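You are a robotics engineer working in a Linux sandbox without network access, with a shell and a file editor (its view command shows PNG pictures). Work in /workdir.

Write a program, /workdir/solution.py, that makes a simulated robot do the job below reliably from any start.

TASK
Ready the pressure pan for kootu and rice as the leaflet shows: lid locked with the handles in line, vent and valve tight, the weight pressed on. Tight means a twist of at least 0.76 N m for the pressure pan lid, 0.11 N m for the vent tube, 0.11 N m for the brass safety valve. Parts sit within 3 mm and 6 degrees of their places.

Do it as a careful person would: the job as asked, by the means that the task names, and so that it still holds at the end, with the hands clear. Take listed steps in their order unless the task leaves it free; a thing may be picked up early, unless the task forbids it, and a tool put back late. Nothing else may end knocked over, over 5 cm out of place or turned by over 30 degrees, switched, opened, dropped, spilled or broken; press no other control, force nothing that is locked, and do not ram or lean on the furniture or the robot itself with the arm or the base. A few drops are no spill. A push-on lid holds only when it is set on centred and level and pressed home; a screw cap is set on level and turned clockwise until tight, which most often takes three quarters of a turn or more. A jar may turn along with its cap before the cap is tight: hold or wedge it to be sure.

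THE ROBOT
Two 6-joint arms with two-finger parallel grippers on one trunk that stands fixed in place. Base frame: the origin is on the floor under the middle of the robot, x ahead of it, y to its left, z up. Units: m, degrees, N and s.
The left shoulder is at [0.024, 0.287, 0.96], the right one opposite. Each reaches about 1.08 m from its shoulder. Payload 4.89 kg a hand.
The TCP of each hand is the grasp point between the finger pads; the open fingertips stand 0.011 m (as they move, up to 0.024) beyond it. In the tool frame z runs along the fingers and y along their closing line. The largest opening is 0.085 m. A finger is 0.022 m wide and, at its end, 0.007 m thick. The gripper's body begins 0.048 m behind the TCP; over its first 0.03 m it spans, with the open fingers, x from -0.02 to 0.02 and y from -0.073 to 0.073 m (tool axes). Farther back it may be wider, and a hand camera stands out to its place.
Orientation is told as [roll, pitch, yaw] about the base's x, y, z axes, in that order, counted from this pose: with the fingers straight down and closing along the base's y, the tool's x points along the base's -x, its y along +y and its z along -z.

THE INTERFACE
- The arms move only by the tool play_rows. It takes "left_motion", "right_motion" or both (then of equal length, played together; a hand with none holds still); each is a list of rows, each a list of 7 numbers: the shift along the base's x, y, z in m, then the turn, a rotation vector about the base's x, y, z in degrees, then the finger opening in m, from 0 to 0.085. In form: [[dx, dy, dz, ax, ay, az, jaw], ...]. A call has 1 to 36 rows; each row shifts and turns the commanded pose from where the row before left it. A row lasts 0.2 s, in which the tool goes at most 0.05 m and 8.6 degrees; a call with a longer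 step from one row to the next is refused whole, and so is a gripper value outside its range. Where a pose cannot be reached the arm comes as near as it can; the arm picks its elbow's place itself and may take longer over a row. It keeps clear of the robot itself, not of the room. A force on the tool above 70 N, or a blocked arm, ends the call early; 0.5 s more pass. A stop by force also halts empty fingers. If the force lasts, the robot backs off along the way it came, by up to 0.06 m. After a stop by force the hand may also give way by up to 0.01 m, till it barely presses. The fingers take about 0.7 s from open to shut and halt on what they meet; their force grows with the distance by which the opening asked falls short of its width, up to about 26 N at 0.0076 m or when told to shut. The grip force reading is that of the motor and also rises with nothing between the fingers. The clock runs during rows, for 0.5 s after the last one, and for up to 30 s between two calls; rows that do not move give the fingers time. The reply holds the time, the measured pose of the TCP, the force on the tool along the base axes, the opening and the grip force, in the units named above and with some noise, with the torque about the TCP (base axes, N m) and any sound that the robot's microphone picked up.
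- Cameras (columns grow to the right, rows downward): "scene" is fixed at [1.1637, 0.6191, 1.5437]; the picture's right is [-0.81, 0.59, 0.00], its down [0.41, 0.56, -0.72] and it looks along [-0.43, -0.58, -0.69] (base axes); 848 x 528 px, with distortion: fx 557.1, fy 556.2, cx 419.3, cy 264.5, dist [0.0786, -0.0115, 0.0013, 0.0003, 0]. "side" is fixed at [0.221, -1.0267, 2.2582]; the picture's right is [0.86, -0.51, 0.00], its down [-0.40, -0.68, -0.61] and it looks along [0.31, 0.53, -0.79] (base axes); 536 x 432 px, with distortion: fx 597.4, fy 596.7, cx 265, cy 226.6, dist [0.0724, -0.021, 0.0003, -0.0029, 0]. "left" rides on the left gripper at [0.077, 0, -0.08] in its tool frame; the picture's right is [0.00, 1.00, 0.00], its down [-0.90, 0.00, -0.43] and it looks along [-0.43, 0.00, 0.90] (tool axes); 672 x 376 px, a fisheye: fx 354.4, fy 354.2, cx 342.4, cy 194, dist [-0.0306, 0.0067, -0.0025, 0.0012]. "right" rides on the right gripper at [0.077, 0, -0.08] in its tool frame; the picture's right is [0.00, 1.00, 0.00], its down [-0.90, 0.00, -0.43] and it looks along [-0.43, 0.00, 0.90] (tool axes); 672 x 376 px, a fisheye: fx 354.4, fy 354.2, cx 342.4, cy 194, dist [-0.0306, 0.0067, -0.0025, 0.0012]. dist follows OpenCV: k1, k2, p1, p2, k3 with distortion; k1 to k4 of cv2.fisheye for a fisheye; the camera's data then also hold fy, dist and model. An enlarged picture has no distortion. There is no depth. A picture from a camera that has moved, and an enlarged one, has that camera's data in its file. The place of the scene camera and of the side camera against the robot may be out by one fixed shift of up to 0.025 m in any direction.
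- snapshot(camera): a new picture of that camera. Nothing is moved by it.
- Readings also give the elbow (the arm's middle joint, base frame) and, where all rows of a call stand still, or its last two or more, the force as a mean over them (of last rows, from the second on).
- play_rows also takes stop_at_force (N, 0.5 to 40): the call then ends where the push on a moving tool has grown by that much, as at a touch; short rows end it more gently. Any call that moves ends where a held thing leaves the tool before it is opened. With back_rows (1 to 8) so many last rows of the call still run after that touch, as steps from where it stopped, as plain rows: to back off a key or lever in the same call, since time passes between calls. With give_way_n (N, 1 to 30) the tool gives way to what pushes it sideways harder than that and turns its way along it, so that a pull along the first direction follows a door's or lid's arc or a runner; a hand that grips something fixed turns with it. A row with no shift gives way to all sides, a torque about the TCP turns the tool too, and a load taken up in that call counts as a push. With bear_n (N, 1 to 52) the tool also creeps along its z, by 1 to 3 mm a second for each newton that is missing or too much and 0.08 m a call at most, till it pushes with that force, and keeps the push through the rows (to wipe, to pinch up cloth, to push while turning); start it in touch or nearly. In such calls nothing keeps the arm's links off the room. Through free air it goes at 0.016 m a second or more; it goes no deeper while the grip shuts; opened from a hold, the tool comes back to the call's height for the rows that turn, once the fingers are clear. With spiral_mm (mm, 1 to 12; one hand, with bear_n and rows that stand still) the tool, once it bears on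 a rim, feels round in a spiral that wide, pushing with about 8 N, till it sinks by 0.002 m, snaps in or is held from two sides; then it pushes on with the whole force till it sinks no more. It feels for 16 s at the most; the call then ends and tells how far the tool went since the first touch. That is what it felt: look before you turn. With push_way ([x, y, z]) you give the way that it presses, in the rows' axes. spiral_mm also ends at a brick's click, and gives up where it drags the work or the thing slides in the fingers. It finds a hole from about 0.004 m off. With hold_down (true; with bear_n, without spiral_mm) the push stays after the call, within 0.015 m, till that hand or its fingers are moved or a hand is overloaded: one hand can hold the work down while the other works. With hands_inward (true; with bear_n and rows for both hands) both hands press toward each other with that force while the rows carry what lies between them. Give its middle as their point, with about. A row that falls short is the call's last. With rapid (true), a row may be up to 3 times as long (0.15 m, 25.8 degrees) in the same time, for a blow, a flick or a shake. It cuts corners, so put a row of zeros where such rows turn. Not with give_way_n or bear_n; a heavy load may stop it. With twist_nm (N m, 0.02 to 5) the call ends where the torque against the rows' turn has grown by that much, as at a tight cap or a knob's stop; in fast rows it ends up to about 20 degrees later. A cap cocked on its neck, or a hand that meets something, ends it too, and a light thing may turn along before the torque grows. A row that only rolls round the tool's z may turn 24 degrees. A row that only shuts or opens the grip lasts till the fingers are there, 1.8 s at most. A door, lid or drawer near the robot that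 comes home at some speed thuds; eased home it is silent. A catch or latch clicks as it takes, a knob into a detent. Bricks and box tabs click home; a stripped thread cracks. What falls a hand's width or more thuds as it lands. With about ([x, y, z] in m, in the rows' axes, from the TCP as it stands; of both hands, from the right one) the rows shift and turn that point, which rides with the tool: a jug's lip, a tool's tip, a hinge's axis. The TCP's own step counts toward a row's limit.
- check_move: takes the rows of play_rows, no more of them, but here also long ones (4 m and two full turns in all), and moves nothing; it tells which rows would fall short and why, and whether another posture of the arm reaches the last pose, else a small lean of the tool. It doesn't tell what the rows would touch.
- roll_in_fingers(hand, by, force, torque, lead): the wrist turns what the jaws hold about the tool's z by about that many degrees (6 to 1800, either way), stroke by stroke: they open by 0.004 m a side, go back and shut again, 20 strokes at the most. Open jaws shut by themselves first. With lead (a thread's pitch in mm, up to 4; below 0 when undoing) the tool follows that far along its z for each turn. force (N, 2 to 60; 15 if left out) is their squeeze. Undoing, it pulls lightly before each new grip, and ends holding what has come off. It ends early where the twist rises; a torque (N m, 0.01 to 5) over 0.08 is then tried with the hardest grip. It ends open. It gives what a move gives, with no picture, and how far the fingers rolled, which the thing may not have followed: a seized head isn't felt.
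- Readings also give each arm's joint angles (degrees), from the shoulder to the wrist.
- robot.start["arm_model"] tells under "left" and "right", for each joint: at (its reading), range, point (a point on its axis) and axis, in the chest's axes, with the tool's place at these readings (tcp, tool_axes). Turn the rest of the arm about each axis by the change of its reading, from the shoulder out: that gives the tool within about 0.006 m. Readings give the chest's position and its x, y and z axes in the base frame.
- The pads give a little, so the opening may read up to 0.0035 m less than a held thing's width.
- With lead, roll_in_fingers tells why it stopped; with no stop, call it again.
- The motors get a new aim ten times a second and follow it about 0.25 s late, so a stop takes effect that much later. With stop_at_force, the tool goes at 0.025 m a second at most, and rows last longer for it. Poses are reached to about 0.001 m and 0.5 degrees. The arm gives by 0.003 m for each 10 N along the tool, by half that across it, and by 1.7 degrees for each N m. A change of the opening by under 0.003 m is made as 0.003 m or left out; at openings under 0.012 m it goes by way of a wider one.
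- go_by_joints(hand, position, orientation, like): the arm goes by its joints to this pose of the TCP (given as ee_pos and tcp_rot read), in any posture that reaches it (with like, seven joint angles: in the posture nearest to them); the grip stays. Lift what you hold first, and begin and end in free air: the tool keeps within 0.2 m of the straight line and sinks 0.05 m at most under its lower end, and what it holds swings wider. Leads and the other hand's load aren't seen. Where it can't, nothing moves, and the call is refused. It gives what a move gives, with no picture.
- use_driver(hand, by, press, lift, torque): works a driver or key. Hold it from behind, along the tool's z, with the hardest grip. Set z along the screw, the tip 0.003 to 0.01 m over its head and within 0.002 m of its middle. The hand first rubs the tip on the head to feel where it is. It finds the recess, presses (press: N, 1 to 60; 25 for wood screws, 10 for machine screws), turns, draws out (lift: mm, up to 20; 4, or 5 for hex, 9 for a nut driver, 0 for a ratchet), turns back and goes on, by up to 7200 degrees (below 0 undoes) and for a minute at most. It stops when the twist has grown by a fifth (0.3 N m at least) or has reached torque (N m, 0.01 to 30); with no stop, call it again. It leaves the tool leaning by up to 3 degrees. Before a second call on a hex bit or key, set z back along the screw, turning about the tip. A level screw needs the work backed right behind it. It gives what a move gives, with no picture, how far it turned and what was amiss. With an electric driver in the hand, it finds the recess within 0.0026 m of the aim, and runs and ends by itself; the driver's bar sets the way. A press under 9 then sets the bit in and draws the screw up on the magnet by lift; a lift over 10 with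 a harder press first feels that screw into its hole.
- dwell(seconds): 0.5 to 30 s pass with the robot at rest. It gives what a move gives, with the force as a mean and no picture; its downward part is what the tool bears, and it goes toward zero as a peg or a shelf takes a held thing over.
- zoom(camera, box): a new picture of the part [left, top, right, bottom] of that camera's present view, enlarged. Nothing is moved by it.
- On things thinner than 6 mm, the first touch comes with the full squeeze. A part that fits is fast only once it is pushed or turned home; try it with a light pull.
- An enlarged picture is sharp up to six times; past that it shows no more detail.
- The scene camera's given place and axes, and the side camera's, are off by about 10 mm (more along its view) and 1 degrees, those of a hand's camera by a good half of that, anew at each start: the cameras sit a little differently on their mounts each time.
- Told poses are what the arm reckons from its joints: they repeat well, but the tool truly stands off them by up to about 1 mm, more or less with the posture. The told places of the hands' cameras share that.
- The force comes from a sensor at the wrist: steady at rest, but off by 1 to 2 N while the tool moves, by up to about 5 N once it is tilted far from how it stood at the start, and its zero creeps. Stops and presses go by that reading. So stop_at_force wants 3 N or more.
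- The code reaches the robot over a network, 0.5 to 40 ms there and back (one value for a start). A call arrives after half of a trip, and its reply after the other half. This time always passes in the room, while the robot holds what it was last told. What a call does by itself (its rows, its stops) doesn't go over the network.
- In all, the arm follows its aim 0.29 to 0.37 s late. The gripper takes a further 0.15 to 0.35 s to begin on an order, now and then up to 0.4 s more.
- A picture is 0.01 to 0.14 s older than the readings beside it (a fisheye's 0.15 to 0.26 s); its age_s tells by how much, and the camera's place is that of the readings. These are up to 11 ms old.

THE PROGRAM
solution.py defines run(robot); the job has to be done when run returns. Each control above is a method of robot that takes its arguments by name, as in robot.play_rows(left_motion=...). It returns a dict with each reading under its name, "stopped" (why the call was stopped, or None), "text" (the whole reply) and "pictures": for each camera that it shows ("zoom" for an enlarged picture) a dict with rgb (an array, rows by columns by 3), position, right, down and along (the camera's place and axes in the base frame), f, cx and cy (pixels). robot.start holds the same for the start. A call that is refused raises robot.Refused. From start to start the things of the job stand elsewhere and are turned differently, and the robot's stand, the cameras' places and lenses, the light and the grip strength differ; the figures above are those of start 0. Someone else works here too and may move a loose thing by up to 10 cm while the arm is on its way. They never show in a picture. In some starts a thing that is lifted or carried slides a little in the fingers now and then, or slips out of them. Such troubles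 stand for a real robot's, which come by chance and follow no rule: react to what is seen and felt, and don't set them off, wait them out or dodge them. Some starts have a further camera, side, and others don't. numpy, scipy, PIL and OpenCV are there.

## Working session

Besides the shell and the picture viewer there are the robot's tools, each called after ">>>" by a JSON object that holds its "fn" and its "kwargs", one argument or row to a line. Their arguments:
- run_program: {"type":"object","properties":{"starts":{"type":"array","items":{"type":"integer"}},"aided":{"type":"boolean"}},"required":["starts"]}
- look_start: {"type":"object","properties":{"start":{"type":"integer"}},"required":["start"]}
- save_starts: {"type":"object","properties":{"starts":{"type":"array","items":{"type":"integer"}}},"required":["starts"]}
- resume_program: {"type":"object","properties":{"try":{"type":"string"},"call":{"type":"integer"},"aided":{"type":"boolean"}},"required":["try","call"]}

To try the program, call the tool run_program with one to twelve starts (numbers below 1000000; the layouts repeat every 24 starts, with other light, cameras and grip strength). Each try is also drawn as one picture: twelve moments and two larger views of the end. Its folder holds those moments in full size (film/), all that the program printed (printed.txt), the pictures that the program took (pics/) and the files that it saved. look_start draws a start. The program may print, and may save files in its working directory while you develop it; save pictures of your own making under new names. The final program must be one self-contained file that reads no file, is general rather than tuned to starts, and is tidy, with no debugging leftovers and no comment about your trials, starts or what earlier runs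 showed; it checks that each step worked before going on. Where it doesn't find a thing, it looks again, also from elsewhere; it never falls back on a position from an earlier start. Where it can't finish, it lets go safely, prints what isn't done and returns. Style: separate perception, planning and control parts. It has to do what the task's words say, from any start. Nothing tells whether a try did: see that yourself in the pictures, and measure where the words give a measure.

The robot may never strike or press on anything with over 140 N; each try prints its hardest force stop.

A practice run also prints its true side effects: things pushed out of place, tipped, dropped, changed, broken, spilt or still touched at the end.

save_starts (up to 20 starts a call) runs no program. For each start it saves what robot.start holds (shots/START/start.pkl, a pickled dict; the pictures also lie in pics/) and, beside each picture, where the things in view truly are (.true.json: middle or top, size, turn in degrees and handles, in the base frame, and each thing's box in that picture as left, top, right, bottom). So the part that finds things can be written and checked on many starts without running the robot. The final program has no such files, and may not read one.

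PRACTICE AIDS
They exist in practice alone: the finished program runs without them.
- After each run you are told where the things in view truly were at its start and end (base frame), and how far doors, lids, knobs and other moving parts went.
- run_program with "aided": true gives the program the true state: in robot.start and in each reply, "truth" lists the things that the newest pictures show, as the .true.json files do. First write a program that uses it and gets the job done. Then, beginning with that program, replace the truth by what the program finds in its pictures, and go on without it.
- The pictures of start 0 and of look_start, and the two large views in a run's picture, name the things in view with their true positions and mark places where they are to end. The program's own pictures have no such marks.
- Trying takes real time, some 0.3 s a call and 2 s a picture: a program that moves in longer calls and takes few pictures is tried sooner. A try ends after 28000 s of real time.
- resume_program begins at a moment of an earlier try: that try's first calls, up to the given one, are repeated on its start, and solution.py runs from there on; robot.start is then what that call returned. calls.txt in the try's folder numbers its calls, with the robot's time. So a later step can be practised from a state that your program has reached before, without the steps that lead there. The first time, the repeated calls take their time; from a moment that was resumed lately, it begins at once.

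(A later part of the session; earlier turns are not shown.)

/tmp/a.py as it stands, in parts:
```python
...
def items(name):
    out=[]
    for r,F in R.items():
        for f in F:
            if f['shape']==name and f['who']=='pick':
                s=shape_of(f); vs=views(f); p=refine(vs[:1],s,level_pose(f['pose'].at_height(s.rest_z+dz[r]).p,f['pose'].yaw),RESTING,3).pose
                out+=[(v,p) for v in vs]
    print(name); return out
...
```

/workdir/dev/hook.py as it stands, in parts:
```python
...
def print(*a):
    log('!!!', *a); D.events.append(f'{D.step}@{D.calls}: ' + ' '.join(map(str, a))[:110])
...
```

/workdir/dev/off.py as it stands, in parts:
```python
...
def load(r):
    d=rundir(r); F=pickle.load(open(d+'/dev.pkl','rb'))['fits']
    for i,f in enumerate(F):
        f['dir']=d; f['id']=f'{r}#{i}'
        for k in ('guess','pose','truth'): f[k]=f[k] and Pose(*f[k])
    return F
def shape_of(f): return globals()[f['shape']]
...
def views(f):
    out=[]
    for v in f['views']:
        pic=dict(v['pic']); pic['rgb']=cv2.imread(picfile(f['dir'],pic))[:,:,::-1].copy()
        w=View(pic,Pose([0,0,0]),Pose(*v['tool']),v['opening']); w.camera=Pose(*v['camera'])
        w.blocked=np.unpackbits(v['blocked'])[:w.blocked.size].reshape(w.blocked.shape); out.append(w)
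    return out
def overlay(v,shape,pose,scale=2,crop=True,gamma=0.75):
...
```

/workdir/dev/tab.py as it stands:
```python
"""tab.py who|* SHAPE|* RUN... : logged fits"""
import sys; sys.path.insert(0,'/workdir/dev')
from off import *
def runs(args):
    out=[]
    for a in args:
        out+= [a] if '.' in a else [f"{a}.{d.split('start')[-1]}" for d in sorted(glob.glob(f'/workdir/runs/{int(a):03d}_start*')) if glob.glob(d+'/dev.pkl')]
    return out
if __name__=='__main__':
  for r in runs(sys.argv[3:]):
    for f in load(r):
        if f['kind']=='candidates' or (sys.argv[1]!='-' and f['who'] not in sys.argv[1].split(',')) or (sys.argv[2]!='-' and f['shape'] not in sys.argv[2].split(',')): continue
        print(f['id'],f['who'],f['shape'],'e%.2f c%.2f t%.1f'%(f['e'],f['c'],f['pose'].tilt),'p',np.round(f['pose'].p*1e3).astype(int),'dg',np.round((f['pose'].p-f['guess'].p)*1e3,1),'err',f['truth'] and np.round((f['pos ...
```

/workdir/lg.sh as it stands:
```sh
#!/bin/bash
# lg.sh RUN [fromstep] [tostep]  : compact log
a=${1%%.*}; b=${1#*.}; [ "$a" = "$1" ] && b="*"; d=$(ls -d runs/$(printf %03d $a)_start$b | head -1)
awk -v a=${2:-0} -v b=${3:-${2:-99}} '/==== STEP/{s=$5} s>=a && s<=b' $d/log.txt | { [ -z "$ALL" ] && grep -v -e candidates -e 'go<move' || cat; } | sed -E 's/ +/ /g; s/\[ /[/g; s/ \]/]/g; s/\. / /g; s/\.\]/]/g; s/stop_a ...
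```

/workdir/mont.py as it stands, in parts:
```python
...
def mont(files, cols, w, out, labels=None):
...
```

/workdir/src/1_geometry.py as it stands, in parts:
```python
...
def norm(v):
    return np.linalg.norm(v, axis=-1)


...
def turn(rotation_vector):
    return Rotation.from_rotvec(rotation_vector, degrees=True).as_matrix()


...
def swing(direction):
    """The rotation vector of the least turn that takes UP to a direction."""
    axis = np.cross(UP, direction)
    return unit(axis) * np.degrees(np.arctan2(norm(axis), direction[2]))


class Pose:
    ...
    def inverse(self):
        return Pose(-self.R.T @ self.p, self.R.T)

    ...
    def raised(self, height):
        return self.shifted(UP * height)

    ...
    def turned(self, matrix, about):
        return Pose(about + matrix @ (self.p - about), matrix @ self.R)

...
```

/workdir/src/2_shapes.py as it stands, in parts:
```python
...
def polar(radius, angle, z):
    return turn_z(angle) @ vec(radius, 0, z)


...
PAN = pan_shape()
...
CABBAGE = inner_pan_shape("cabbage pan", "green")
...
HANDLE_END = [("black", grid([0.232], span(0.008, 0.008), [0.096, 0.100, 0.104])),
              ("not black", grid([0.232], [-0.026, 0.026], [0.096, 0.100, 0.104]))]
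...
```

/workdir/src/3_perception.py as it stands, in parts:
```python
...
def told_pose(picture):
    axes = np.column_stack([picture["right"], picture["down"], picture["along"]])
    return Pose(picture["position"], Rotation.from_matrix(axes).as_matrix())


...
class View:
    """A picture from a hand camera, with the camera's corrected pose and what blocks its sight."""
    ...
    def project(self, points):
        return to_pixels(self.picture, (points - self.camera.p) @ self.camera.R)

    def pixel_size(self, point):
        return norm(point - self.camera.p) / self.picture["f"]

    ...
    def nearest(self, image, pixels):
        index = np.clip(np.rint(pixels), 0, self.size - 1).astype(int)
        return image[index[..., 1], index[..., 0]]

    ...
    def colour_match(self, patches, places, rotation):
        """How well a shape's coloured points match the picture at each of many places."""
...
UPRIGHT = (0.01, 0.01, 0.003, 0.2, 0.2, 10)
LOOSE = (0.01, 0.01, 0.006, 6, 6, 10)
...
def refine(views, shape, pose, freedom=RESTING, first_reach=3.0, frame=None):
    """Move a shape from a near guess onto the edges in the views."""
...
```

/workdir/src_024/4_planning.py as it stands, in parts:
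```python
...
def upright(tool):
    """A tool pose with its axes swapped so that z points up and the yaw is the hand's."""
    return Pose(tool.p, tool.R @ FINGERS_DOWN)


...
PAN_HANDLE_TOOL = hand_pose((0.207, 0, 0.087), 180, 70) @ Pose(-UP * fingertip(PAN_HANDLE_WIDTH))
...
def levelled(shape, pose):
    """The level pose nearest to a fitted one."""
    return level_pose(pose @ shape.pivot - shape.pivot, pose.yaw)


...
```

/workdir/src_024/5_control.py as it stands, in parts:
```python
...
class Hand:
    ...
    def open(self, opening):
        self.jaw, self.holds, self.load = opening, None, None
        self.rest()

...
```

```bash
cd /workdir && ./lg.sh 26.121 12 12 | cut -c1-250 | sed -E 's/=> (.*)(BLACK_WASHER[^t]*t[0-9]*).*/=> \2/' | head -42; ./lg.sh 26.125 0 1 | grep -e '#' -e CAL -e '!!!' -e 'TRIVET\[' -e 'PAN\[' | cut -c1-170 | head -32
```

```text
[258 606s] ==== STEP 12 the black washer on its stud
[260 608s] #125 locate VALVE_STUD 074_zoom [817.9 -32 880.7] y179.9 t0.0 e0.83 c1.00 dg [-2.1 -1.1 -0.3] 0.2s
[262 610s] #126 refine VALVE_STUD 075_zoom [817.5 -32.1 881.8] y179.9 t0.2 e0.88 c1.00 dg [-0.4 -0.1 0.8] 0.1s
[262 610s] #127 refine VALVE_STUD 075_zoom [817.6 -32.1 882] y179.9 t0.0 e0.84 c1.00 dg [-0.3 -0.1 -2] 0.0s
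[262 610s] #128 refine VALVE_STUD 075_zoom [817.7 -32.1 885.5] y179.9 t0.1 e0.36 c1.00 dg [-0.1 -0.1 -1.5] 0.0s
[264 614s] #129 resting_pose BLACK_WASHER 076_zoom [737 265.3 753.1] y0.0 t0.0 e0.96 c0.95 dg [4.2 -4.5 0.1] err [-0 0.3 0.1] 0.0 0.3s
[266 616s] #130 refine BLACK_WASHER 077_zoom [737 265.3 752.6] y-0.0 t0.1 e0.89 c0.95 dg [0 0 -0.5] err [0 0.3 -0.4] 0.0 0.1s
[266 616s] #131 locate BLACK_WASHER 077_zoom [736.6 265.5 753.1] y0.0 t0.1 e0.94 c0.95 dg [-0.4 0.1 0.6] err [-0.4 0.5 0.1] -0.0 0.1s
[267 618s] L lower_to<grasp {sf: 4.0} [736.9 264.9 770.3] [-0.1 -0.2 -0.1] w40.5 F [0 0 0.3] => RICE[767 -31 752] y-91 t0
[268 620s] L shut<grasp [736.9 264.9 770.5] [-0.1 -0.2 -0.1] w25.5 F [-0.1 -0.2 0.4] 
[269 622s] L go<rise [736.8 265.1 795.2] [-0.1 -0.2 -0.1] w25.5 F [0.2 -0.2 -0.6] => BLACK_WASHER[737 265 778] y-90 t0
[271 627s] #132 held_pose BLACK_WASHER 078_zoom [817.2 -30.7 916.9] y55.0 t2.3 e0.98 c0.37 dg [0.2 0.7 5] err [0.2 1.3 -2.1] -0.0 0.2s
[272 629s] L go<slip_over [818.4 -32.8 909.6] [-0.2 1.9 54.9] w23.5 F [-0.2 -0.1 0.5] => BLACK_WASHER[818 -33 898] y-13 t2
[273 631s] L settle<slip_over [817.6 -32.3 909.5] [-0.2 1.9 54.9] w23.5 F [-0.2 -0.3 -0.2] => BLACK_WASHER[817 -33 898] y-13 t2
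[274 633s] L lower_to<slip_over {sf: 3} [817.5 -32.3 907.3] [-0.1 1.9 54.9] w23.5 F [0.2 -0.5 0.5] {stopped: touch} => BLACK_WASHER[817 -33 896] y-13 t2
[275 650s] L slip_over<put_washer {bear_n: 5, spiral_mm: 2} [815.7 -33.4 907.1] [-0.3 2.3 54.1] w23.5 F [-0.3 -0.2 5] {the left tool went since the first touch: [-0.0019, -0.0013, 0.0001]} => PAN[766.6 -31.2 740] y179 t0 TRIVET[767 -31 745] y-1 t0 BL
[276 651s] L go<rise [815.3 -33.4 916.9] [-0.2 1.8 54.8] w23.5 F [-0 -0.3 -0.4] => BLACK_WASHER[815 -34 906] y-13 t2
[277 652s] L go<rise [815.8 -33.2 919] [-0.1 2.3 54.4] w23.5 F [-0.2 -0.5 -0.5] => BLACK_WASHER[815 -34 908] y-14 t2
[279 655s] #133 held_pose BLACK_WASHER 079_zoom [817.8 -31.8 912.6] y55.0 t0.4 e0.96 c0.54 dg [0.1 0 -0] err [0.8 1.2 -1.4] 0.0 0.1s
[280 657s] L go<slip_over [817 -33.1 909.3] [-0.2 1.8 54.9] w23.5 F [-0.1 -0.3 0.2] => BLACK_WASHER[817 -33 898] y-13 t2
[281 658s] L settle<slip_over [817.9 -32.1 909.1] [-0.2 1.8 54.9] w23.5 F [-0.5 -0.7 0] 
[282 660s] L settle<slip_over [817.2 -32.9 908.9] [-0.2 1.8 54.9] w23.5 F [-0.6 -0.4 0.1] 
[283 662s] L lower_to<slip_over {sf: 3} [817.2 -33 907.2] [-0.2 1.8 54.9] w23.5 F [-0.5 -0.6 1.4] {stopped: touch} => BLACK_WASHER[817 -33 896] y-13 t2
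[284 679s] L slip_over<put_washer {bear_n: 5, spiral_mm: 3} [818.8 -33.1 907.3] [0 1.8 53.7] w23.5 F [-0.3 -0.3 5] {the left tool went since the first touch: [0.002, -0.0003, 0.0001]} => CABBAGE[767 -30 791] y-90 t0 COVER[767 -31 830] y-91 t0 RED_WAS
[285 680s] L go<rise [819.5 -33.9 916.3] [0.1 1.8 54.7] w23.5 F [0 -0.1 -0.5] => BLACK_WASHER[819 -34 905] y-13 t2
[286 681s] L go<rise [818.8 -33.2 920] [0 1.8 53.7] w23.5 F [-0.4 -0.2 -0.1] => BLACK_WASHER[818 -34 909] y-14 t2
[288 684s] #134 held_pose BLACK_WASHER 080_zoom [817.1 -32 912.2] y55.0 t0.1 e0.97 c0.41 dg [0.1 0.1 -0] err [0.1 1 -1.8] -0.0 0.1s
[289 686s] L go<slip_over [817.6 -33.2 909.3] [-0.1 1.9 54.9] w23.5 F [-0.1 -0.4 0.5] => BLACK_WASHER[817 -34 898] y-13 t2
[290 687s] L settle<slip_over [817.1 -32.4 909.1] [-0.1 1.9 54.9] w23.5 F [-0.2 -0.3 0] => BLACK_WASHER[817 -33 898] y-13 t2
[291 689s] L lower_to<slip_over {sf: 3} [816.8 -32.1 907] [-0.1 2 54.9] w23.5 F [0 -0.4 0.7] {stopped: touch} => BLACK_WASHER[816 -33 896] y-13 t2
[292 706s] L slip_over<put_washer {bear_n: 5, spiral_mm: 4} [816.3 -31.3 907.1] [-0.4 2.3 53.9] w23.5 F [-0.4 -0.2 5.1] {the left tool went since the first touch: [-0.0004, 0.001, -0.0001]} => BLACK_WASHER[816 -32 896] y-14 t2
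[293 708s] L go<rise [817.1 -30 916.5] [0.1 2.3 54.9] w23.5 F [-0.2 0.1 -0.3] => BLACK_WASHER[817 -31 905] y-13 t2
[294 709s] L go<rise [816.5 -32.3 918.6] [-0.4 2.3 53.9] w23.5 F [-0.2 -0.2 0] => BLACK_WASHER[816 -33 907] y-14 t2
[294 709s] !!! Trouble: the black washer does not go on.
[295 711s] L go<rise [816 -31.6 949] [-0.4 2.3 53.9] w23.5 F [-0 -0.3 -0.2] => BLACK_WASHER[816 -32 938] y-14 t2
[297 717s] L go<set_down [735.9 265.1 790.9] [-0.3 1.9 0.1] w23.5 F [-0.1 -0.1 0.3] => BLACK_WASHER[736 265 779] y-68 t2
[298 718s] L lower_to<set_down {sf: 5.0} [737.1 265.3 773.8] [-0.3 2 0.1] w23.5 F [-0.2 0.2 0.8] => BLACK_WASHER[737 265 763] y-68 t2
[299 720s] L lower_to<set_down {sf: 4.0} [736.3 264.2 768.7] [-0.3 1.9 0.1] w23.5 F [-0.4 -0.5 1.1] {stopped: touch} => BLACK_WASHER[736 264 758] y-68 t2
[300 722s] L open<put_back [736.3 264.3 768.7] [-0.3 1.9 0.1] w39.4 F [-0.3 -0.2 0.6] => BLACK_WASHER[736 264 753] y-67 t0
[301 723s] L go<rise [736.3 264.4 792.3] [-0.3 1.9 0.1] w39.4 F [-0.4 -0.3 0.1] 
[303 727s] #135 locate VALVE_STUD 081_zoom [816.2 -32.2 881.5] y179.9 t0.1 e0.82 c1.00 dg [-3.8 -1.4 0.5] 0.1s
[305 729s] #136 refine VALVE_STUD 082_zoom [816.1 -32.2 882.4] y179.9 t0.2 e0.82 c1.00 dg [-0.1 0 1.4] 0.1s
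[5 14s] #10 locate TRIVET 002_zoom [655 -203.3 732.5] y89.7 t0.3 e0.95 c0.89 dg [-8.1 15.7 -11.5] err [2 11.7 -11.5] -0.3 3.6s
[7 20s] #11 locate TRIVET 003_zoom [664 -217 732.7] y89.7 t0.4 e0.97 c0.89 dg [9.1 -13.7 0.2] err [11 -2 -11.3] -0.3 0.9s
[9 24s] #12 locate TRIVET 004_zoom [655.6 -203.6 732.9] y89.7 t0.3 e0.98 c0.89 dg [0.6 -0.3 0.4] err [2.6 11.4 -11.1] -0.3 0.8s
[11 27s] #13 locate TRIVET 005_zoom [663.2 -211.8 733.6] y89.7 t0.5 e0.98 c0.93 dg [8.2 -8.5 1.1] err [10.2 3.2 -10.4] -0.3 0.7s
[13 31s] #14 locate TRIVET 006_zoom [667.5 -216.8 738.9] y89.7 t1.6 e0.45 c0.89 dg [12.6 -13.5 6.5] err [14.5 -1.8 -5.1] -0.3 0.3s
[15 35s] #15 locate TRIVET 007_zoom [661.1 -223.1 732.2] y89.8 t0.4 e0.87 c0.89 dg [6.2 -19.8 -0.3] err [8.1 -8.1 -11.8] -0.2 0.4s
[17 39s] #16 locate TRIVET 008_zoom [651.9 -226.7 732.6] y89.7 t0.3 e0.98 c0.93 dg [-3.1 -23.4 0.1] err [-1.1 -11.7 -11.4] -0.3 1.4s
[17 39s] CAL [0.2 -6.8 -14.9] [-0.24, 0.42, -0.07] [652.7 -215 743.4] misfit 0.63
[17 39s] !!! Trouble: the views of the trivet do not agree.
[21 49s] #17 locate TRIVET 009_zoom [655 -203.4 732.9] y89.7 t0.4 e0.97 c0.82 dg [0 -0.2 -11.1] err [2 11.6 -11.1] -0.3 7.6s
[23 54s] #18 locate TRIVET 010_zoom [664.4 -217.1 732.7] y89.7 t0.4 e0.97 c0.89 dg [9.4 -13.8 -0.2] err [11.4 -2.1 -11.3] -0.3 0.2s
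[25 58s] #19 locate TRIVET 011_zoom [655.6 -203.8 733] y89.7 t0.4 e0.97 c0.89 dg [0.6 -0.4 0.1] err [2.6 11.2 -11] -0.3 0.2s
[27 62s] #20 locate TRIVET 012_zoom [663.2 -211.6 733.7] y89.7 t0.5 e0.98 c0.93 dg [8.2 -8.2 0.8] err [10.2 3.4 -10.3] -0.3 0.2s
[29 66s] #21 locate TRIVET 013_zoom [668.2 -216.9 739.4] y89.6 t0.2 e0.94 c0.89 dg [13.2 -13.5 6.5] err [15.2 -1.9 -4.6] -0.4 0.3s
[31 70s] #22 locate TRIVET 014_zoom [661.1 -223.4 732.5] y89.7 t0.3 e0.89 c0.89 dg [6.1 -20 -0.4] err [8.1 -8.4 -11.5] -0.3 1.1s
[33 73s] #23 locate TRIVET 015_zoom [651.9 -226.4 732.6] y89.7 t0.3 e0.98 c0.93 dg [-3.1 -23 -0.3] err [-1.1 -11.4 -11.4] -0.3 0.3s
[33 73s] CAL [0.2 -5.6 -15.4] [-0.04, 0.42, -0.15] [652.8 -215 744.1] misfit 0.23
[35 78s] #24 resting_pose PAN 016_zoom [818 -7.1 740.2] y178.9 t0.0 e0.81 c0.49 dg [-9.1 8.8 0.2] err [0.4 0 0.2] -0.1 1.2s
[35 78s] #25 refine PAN 016_zoom [817.9 -7.1 740.3] y178.9 t0.1 e0.81 c0.49 dg [-0.1 -0 0.1] err [0.3 0 0.3] -0.1 0.1s
[39 86s] #26 resting_pose PAN 018_zoom [818 -7.3 740.2] y178.9 t0.0 e0.85 c0.86 dg [-0.1 -0.2 0.2] err [0.4 -0.1 0.2] -0.1 1.4s
[39 86s] #27 refine PAN 018_zoom [818 -7.3 740.3] y178.9 t0.0 e0.85 c0.86 dg [-0.1 -0 0.1] err [0.4 -0.1 0.3] -0.1 0.0s
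[41 90s] !!! Trouble: the pan is no longer where it was seen.
[44 96s] #28 resting_pose PAN 020_zoom [817.8 -7.3 740.3] y178.9 t0.0 e0.80 c0.86 dg [-0.4 -0.1 0.3] err [0.2 -0.1 0.3] -0.1 1.4s
[44 96s] #29 refine PAN 020_zoom [817.7 -7.3 740.5] y178.9 t0.1 e0.81 c0.86 dg [-0.1 -0 0.1] err [0.1 -0.2 0.5] -0.1 0.1s
[48 104s] #30 resting_pose PAN 022_zoom [818 -7 740.4] y178.9 t0.0 e0.82 c0.86 dg [0.1 0.3 0.4] err [0.4 0.2 0.4] -0.1 0.4s
[48 104s] #31 refine PAN 022_zoom [817.9 -7 740.6] y178.9 t0.0 e0.81 c0.86 dg [-0.1 -0 0.2] err [0.3 0.1 0.6] -0.1 0.0s
[53 116s] R go<slide_pan [560.6 7 835.7] [-0.5 -70 -0.9] w31.5 F [7 2.5 -1.4] => PAN[788.6 0.7 740] y178 t0
[54 117s] R open<slide_pan [559.9 7.3 835.5] [-0.5 -70 -0.4] w60.4 F [5.5 3.2 -2] => PAN[788.6 1.8 740] y179 t0
[57 123s] #32 resting_pose PAN 024_zoom [789.1 1.3 740.4] y178.0 t0.0 e0.84 c0.86 dg [-0.1 -0.2 0.4] err [0.5 -0.6 0.4] -1.0 0.4s
[57 123s] #33 refine PAN 024_zoom [789 1.2 740.5] y177.9 t0.0 e0.84 c0.86 dg [-0.1 -0 0.1] err [0.4 -0.6 0.5] -1.1 0.0s
```

```bash
cd /workdir && cat > dev/st5.py <<'E'
from tab import *
from collections import defaultdict
H=defaultdict(list);R=defaultdict(list)
for r in runs(sys.argv[1:]):
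    F=load(r)
    for i,f in enumerate(F):
        if f['kind']=='held_pose': H[f['shape']].append((norm(f['pose'].p-f['guess'].p)*1e3,f['pose'].tilt,f['id']))
        if f['who'] in('is_in_pan','look_into_pan') and f['truth'] and f['e']>.5 and F[i-1]['shape']=='PAN' and i+1<len(F):
            s=shape_of(f); vs=[views(F[i-1])[0],views(f)[0]]
            g=refine(vs,s,f['pose'],LOOSE,0.002/vs[0].pixel_size(f['pose'].p))
            pan=refine(vs,PAN,F[i+1]['pose'],UPRIGHT).pose
            R[f['shape']].append((g.pose.tilt,g.edges,(levelled(s,g.pose).p-f['truth'].p-(pan.p-F[i+1]['truth'].p))*1e3,(levelled(s,f['pose']).p-f['truth'].p-(F[i+1]['pose'].p-F[i+1]['truth'].p))*1e3,f['id']))
for k,v in H.items(): print(k,len(v),' '.join('%.1f/%.1f'%x[:2] for x in sorted(v)[-9:]),sorted(v)[-1][2])
for k,v in R.items():
    print(k,len(v),'tilt',' '.join('%.1f(%s e%.2f)'%(x[0],x[-1],x[1]) for x in sorted(v,key=lambda x:x[0])[-5:]),'min e %.2f'%min(x[1] for x in v))
    for j in (2,3): a=np.array([x[j] for x in v]); print('    err mean',a.mean(0),'sd',a.std(0),'max',abs(a).max(0))
E
python3 dev/st5.py 21 24 25 26; grep -h CAL runs/02[0-6]*/log.txt | sed -E 's/.*CAL \[ *([-0-9.]+) +([-0-9.]+) +([-0-9.]+) *\].*/\1 \2 \3/' | python3 -c "
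import sys,numpy as np; a=np.loadtxt(sys.stdin); print(len(a),a.std(0),abs(a).max(0))"; grep -n -B3 'no longer' runs/026_start125/log.txt | grep -e 'go<' | cut -c1-150; ls runs/026_start125/pics | grep right.png | head -12 | tr '\n' ' '
```

```text
TRIVET 39 1.6/0.1 1.6/0.7 1.6/0.4 1.7/0.8 1.8/0.7 6.7/2.6 9.4/4.7 11.3/5.1 22.4/11.0 26.121#30
RICE 40 3.3/1.3 3.4/2.7 3.4/2.9 4.4/2.3 4.8/2.4 4.8/2.6 6.8/3.8 7.1/4.4 17.3/8.0 25.112#41
CABBAGE 38 3.3/1.6 3.3/0.9 3.4/1.7 3.4/0.9 3.6/2.5 3.7/2.3 5.6/0.2 11.1/1.8 20.1/7.5 26.137#44
COVER 38 0.7/0.4 0.8/0.4 0.8/0.4 0.9/0.4 0.9/0.1 1.1/0.2 1.2/0.2 2.8/0.3 6.0/0.5 21.21#72
LID 50 1.7/0.8 1.8/0.5 1.8/1.0 1.9/1.0 2.0/0.3 2.6/0.2 3.3/1.7 3.6/1.9 4.2/2.1 25.69#107
RED_WASHER 34 0.5/0.1 0.5/0.3 0.7/0.1 0.7/0.3 0.7/0.1 0.8/0.2 0.8/0.3 0.9/0.0 1.6/1.7 26.138#111
VENT 34 0.6/0.4 0.7/0.1 0.7/0.2 0.7/0.3 0.8/0.4 1.0/0.3 1.0/0.1 1.4/0.2 1.9/0.1 24.52#115
BLACK_WASHER 37 0.6/0.1 0.6/0.3 0.6/0.2 0.7/0.2 0.7/0.4 0.7/0.2 0.9/0.1 1.4/1.1 5.1/2.3 26.121#132
VALVE 34 0.6/0.2 0.6/0.3 0.7/0.1 1.1/0.3 2.4/0.8 3.0/1.0 3.0/0.2 3.1/0.6 3.3/1.0 25.109#130
WEIGHT 34 0.7/0.1 0.7/0.2 0.8/0.1 0.8/0.1 0.9/0.4 1.3/0.3 1.3/0.3 1.6/0.5 2.1/0.3 26.121#155
TRIVET 47 tilt 0.7(26.122#30 e0.83) 0.8(25.70#34 e0.81) 0.8(26.123#36 e0.81) 0.8(24.52#32 e0.75) 1.0(26.125#45 e0.83) min e 0.66
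    err mean [-0.06 -0.14 -0.06] sd [0.42 0.5  0.4 ] max [1.05 1.07 0.93]
    err mean [-0.01  0.06  0.29] sd [0.41 0.48 0.23] max [0.84 1.14 0.9 ]
RICE 59 tilt 2.5(26.124#39 e0.78) 2.8(21.20#48 e0.73) 2.9(24.67#43 e0.74) 3.3(25.70#43 e0.80) 3.7(24.70#53 e0.77) min e 0.55
    err mean [ 0.23  0.05 -0.09] sd [0.48 0.64 0.72] max [1.25 1.86 3.44]
    err mean [ 0.13  0.22 -0.15] sd [0.45 0.57 0.8 ] max [0.96 1.61 3.75]
CABBAGE 40 tilt 1.4(26.137#48 e0.74) 1.6(25.109#58 e0.81) 1.7(26.102#50 e0.83) 1.8(24.60#67 e0.81) 2.2(26.124#48 e0.75) min e 0.74
    err mean [ 0.15 -0.04 -0.48] sd [0.44 0.53 0.16] max [0.9  1.25 1.  ]
    err mean [ 0.12  0.03 -0.69] sd [0.36 0.46 0.14] max [0.92 1.08 1.19]
COVER 39 tilt 0.5(26.138#70 e0.81) 0.5(21.20#75 e0.76) 0.6(25.109#67 e0.81) 1.8(26.143#63 e0.81) 5.0(26.137#57 e0.95) min e 0.76
    err mean [ 0.26 -0.   -0.29] sd [0.45 0.63 0.19] max [1.06 1.32 0.63]
    err mean [ 0.02  0.11 -1.2 ] sd [0.53 0.59 0.27] max [1.63 1.37 1.69]
89 [3.4731553  3.49449077 6.67994812] [11.4  9.3 17.9]
55-[40 90s] R go<move  [589.   -2.6 895. ] [ -0.2 -70.2  -1. ] w60.0 F [ 4.7  3.4 -1.7] T [-0.18, -0.05, -0.52]   
234-[179 394s] R go<move  [560.2  10.5 895.4] [ -1.  -69.7  -0.9] w60.4 F [ 4.8  3.  -1.8] T [-0.16, 0.02, -0.48]   
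000_right.png 003_right.png 047_right.png 052_right.png 059_right.png 064_right.png 078_right.png 084_right.png 115_right.png 121_right.png 149_right.png 154_right.png 
```

```bash
cd /workdir && cat > dev/st6.py <<'E'
from tab import *
from collections import defaultdict
R=defaultdict(list)
def leaning_pose(vs,shape,pose):
    pivot=pose@shape.pivot
    leans=[np.zeros(3)]+[polar(5,a,0) for a in range(0,360,45)]
    fits=[refine(vs,shape,pose.turned(turn(l),pivot),LOOSE,0.0012/vs[0].pixel_size(pivot)) for l in leans]
    return fits[0],max(fits,key=lambda f:f.edges-0.01*f.pose.tilt)
for r in runs(sys.argv[1:]):
    F=load(r)
    for i,f in enumerate(F):
        if f['who'] in('is_in_pan','look_into_pan') and f['truth'] and f['e']>.5 and F[i-1]['shape']=='PAN' and i+1<len(F) and f['shape']!='TRIVET':
            s=shape_of(f); vs=[views(F[i-1])[0],views(f)[0]]; t=time.time()
            g0,g=leaning_pose(vs,s,f['pose'])
            R[f['shape']].append((g.pose.tilt,g.edges,g0.edges,f['id']))
for k,v in R.items():
    print(k,len(v),'tilt',' '.join('%.1f(%s e%.2f/%.2f)'%(x[0],x[-1],x[1],x[2]) for x in sorted(v,key=lambda x:x[0])[-6:]),'min e %.2f'%min(x[1] for x in v))
print(time.time()-t)
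E
python3 dev/st6.py 24 25 26; python3 - <<'E'
import sys; sys.path.insert(0,'/workdir/dev')
from tab import *
F=load('26.125'); d=F[0]['dir']; ims=[]
w=views(F[0])[0]; mount=w.tool.inverse()@told_pose(w.picture); v0=views(F[27])[0]; corr=told_pose(v0.picture).inverse()@v0.camera
for x in sorted(glob.glob(d+'/pics/*_right.json')):
    pic=json.load(open(x)); tool=told_pose(pic)@mount.inverse()
    if upright(tool).tilt<60 or tool.p[2]<.88: continue
    pic['rgb']=cv2.imread(x[:-4]+'png')[:,:,::-1].copy(); v=View(pic,corr,tool,.06)
    pan=tool.raised(-.06)@PAN_HANDLE_TOOL.inverse(); im=cv2.resize(pic['rgb'][:,:,::-1],None,fx=2,fy=2)
    for c,p in HANDLE_END:
        for q in v.project(pan@p): cv2.circle(im,tuple(int(2*a) for a in q),4,(0,255,0) if c=='black' else (0,0,255),-1)
    print(x[-14:],tool.p,v.colour_match(HANDLE_END,pan.p[None],pan.R)); ims.append(im)
mont(ims[:4],2,700,'/workdir/tmp/a.png',['']*4)
E
```

```text
RICE 53 tilt 2.4(24.51#45 e0.68/0.66) 2.7(24.60#54 e0.59/0.54) 3.0(24.60#58 e0.64/0.60) 3.3(24.70#53 e0.79/0.77) 3.4(25.70#43 e0.81/0.80) 4.8(24.51#49 e0.63/0.57) min e 0.59
CABBAGE 36 tilt 1.0(24.51#58 e0.84/0.83) 1.3(26.137#48 e0.73/0.73) 1.3(25.106#52 e0.78/0.77) 1.6(24.60#67 e0.81/0.80) 1.7(26.102#50 e0.83/0.83) 2.1(26.124#48 e0.75/0.75) min e 0.73
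COVER 34 tilt 0.5(26.120#73 e0.78/0.78) 0.5(25.109#67 e0.82/0.81) 0.6(26.138#70 e0.84/0.81) 0.6(25.103#61 e0.89/0.84) 1.7(26.143#63 e0.82/0.82) 5.0(26.137#57 e0.95/0.95) min e 0.78
0.3070240020751953
052_right.json [ 0.59 -0.    0.9 ] [0.36]
064_right.json [ 0.59 -0.    0.9 ] [0.7]
214_right.json [0.56 0.01 0.9 ] [0.56]
224_right.json [0.56 0.01 0.9 ] [0.54]
```

View /workdir/tmp/a.png

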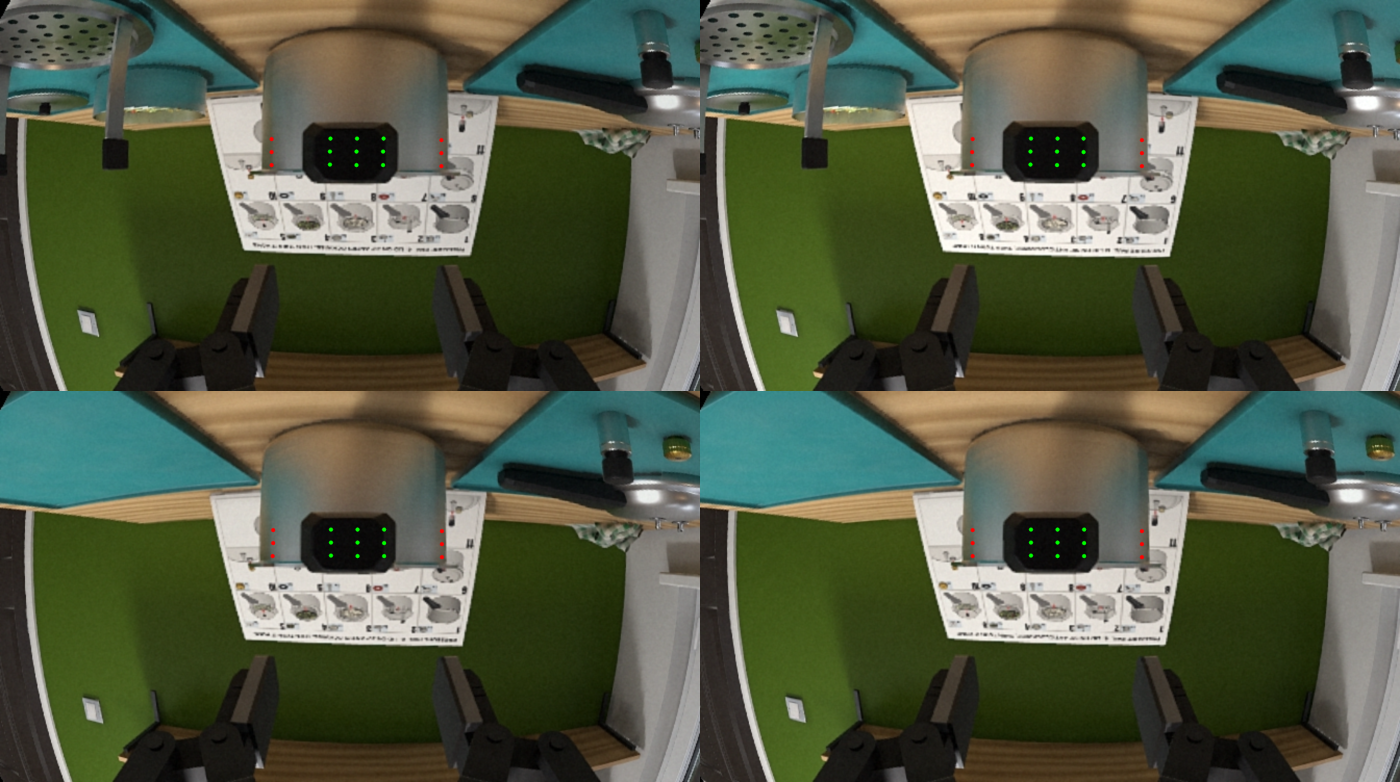

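```bash
cd /workdir && grep -o -e '^\[[0-9]* ' -e 'CABBAGE\[[^]]*\] y[-0-9]* t[0-9]*' runs/026_start137/log.txt | grep -B1 CABBAGE | grep -v '^--' | tr -d '\n' | sed -E 's/ +/ /g; s/CABBAGE//g; s/\. / /g' | cut -c1-500; echo; python3 - <<'E'
import sys; sys.path.insert(0,'/workdir/dev')
from tab import *
F=load('26.137'); f=F[48]; vs=[views(F[47])[0],views(f)[0]]
pivot=f['pose']@CABBAGE.pivot
for l in [np.zeros(3)]+[polar(6,a,0) for a in range(0,360,45)]:
  for reach in (0.003,):
    g=refine(vs,CABBAGE,f['pose'].turned(turn(l),pivot),LOOSE,reach/vs[0].pixel_size(pivot)); print(l,reach,swing(g.pose.R[:,2]),'%.2f'%g.edges,levelled(CABBAGE,g.pose).p*1e3)
mont([overlay(v,CABBAGE,f['pose']) for v in vs],2,750,'/workdir/tmp/a.png',['',''])
R=[]
for r in runs(['24','25','26']):
    F=load(r); d=F[0]['dir']
    w=views(F[0])[0]; mount=w.tool.inverse()@told_pose(w.picture); v0=views(next(f for f in F if f['shape']=='PAN' and f['kind']=='refine'))[0]; corr=told_pose(v0.picture).inverse()@v0.camera
    for x in sorted(glob.glob(d+'/pics/*_right.json')):
        pic=json.load(open(x)); tool=told_pose(pic)@mount.inverse()
        if upright(tool).tilt<60 or tool.p[2]<.88: continue
        pic['rgb']=cv2.imread(x[:-4]+'png')[:,:,::-1].copy(); v=View(pic,corr,tool,.06)
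        pan=tool.raised(-.06)@PAN_HANDLE_TOOL.inverse(); b=cv2.GaussianBlur(pic['rgb'].astype(np.float32),(0,0),1).max(-1)
        i,o=[v.nearest(b,v.project(pan@p)) for c,p in HANDLE_END]; R.append((round(float(np.percentile(i,80)/np.percentile(o,30)),2),int(i.mean()),int(o.min()),round(v.colour_match(HANDLE_END,pan.p[None],pan.R)[0],2),r))
print(len(R),str(sorted(R)[-6:]).replace('np.float64',''))
E
```

```text
[77 [ 887 -199 767.] y-86 t2[78 [811 41 856.] y-82 t11[80 [810 46 856.] y-82 t11[81 [810 46 812.] y-82 t11[82 [810 46 800.] y-82 t9[83 [811 43 793.] y-83 t6[138 [810 43 793.] y-83 t6[158 [810 43 793.] y-84 t6[167 [810 44 793.] y-84 t6[209 [810 44 793.] y-84 t5[223 [809 44 793.] y-85 t5[254 [808 44 793.] y-85 t5[266 [807 44 793.] y-86 t5[277 [807 44 792.] y-86 t5[294 [858 47 792.] y-86 t5

[0. 0. 0.] 0.003 [-1.46  3.45  0.  ] 0.78 [812.31  44.3  792.33]
[6. 0. 0.] 0.003 [-1.07  3.34  0.  ] 0.78 [812.27  44.21 792.25]
[4.24 4.24 0.  ] 0.003 [-2.2   4.27  0.  ] 0.85 [812.52  44.52 792.43]
[0. 6. 0.] 0.003 [-2.61  4.44  0.  ] 0.87 [812.55  44.6  792.51]
[-4.24  4.24  0.  ] 0.003 [-2.68  4.47  0.  ] 0.87 [812.55  44.59 792.59]
[-6.  0.  0.] 0.003 [-1.32  3.25  0.  ] 0.80 [812.22  44.19 792.41]
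[-4.24 -4.24  0.  ] 0.003 [-1.36  3.17  0.  ] 0.79 [812.23  44.26 792.31]
[-0. -6.  0.] 0.003 [-1.53  2.5   0.  ] 0.78 [812.04  44.31 792.21]
[ 4.24 -4.24  0.  ] 0.003 [-1.24  3.    0.  ] 0.78 [812.19  44.23 792.26]
73 [(0.25, 25, 103, (0.88), '26.124'), (0.26, 15, 65, (0.69), '25.104'), (0.26, 35, 176, (0.92), '24.68'), (0.28, 30, 138, (0.92), '25.111'), (0.52, 37, 72, (0.59), '25.105'), (0.99, 55, 104, (0.61), '25.103')]
```

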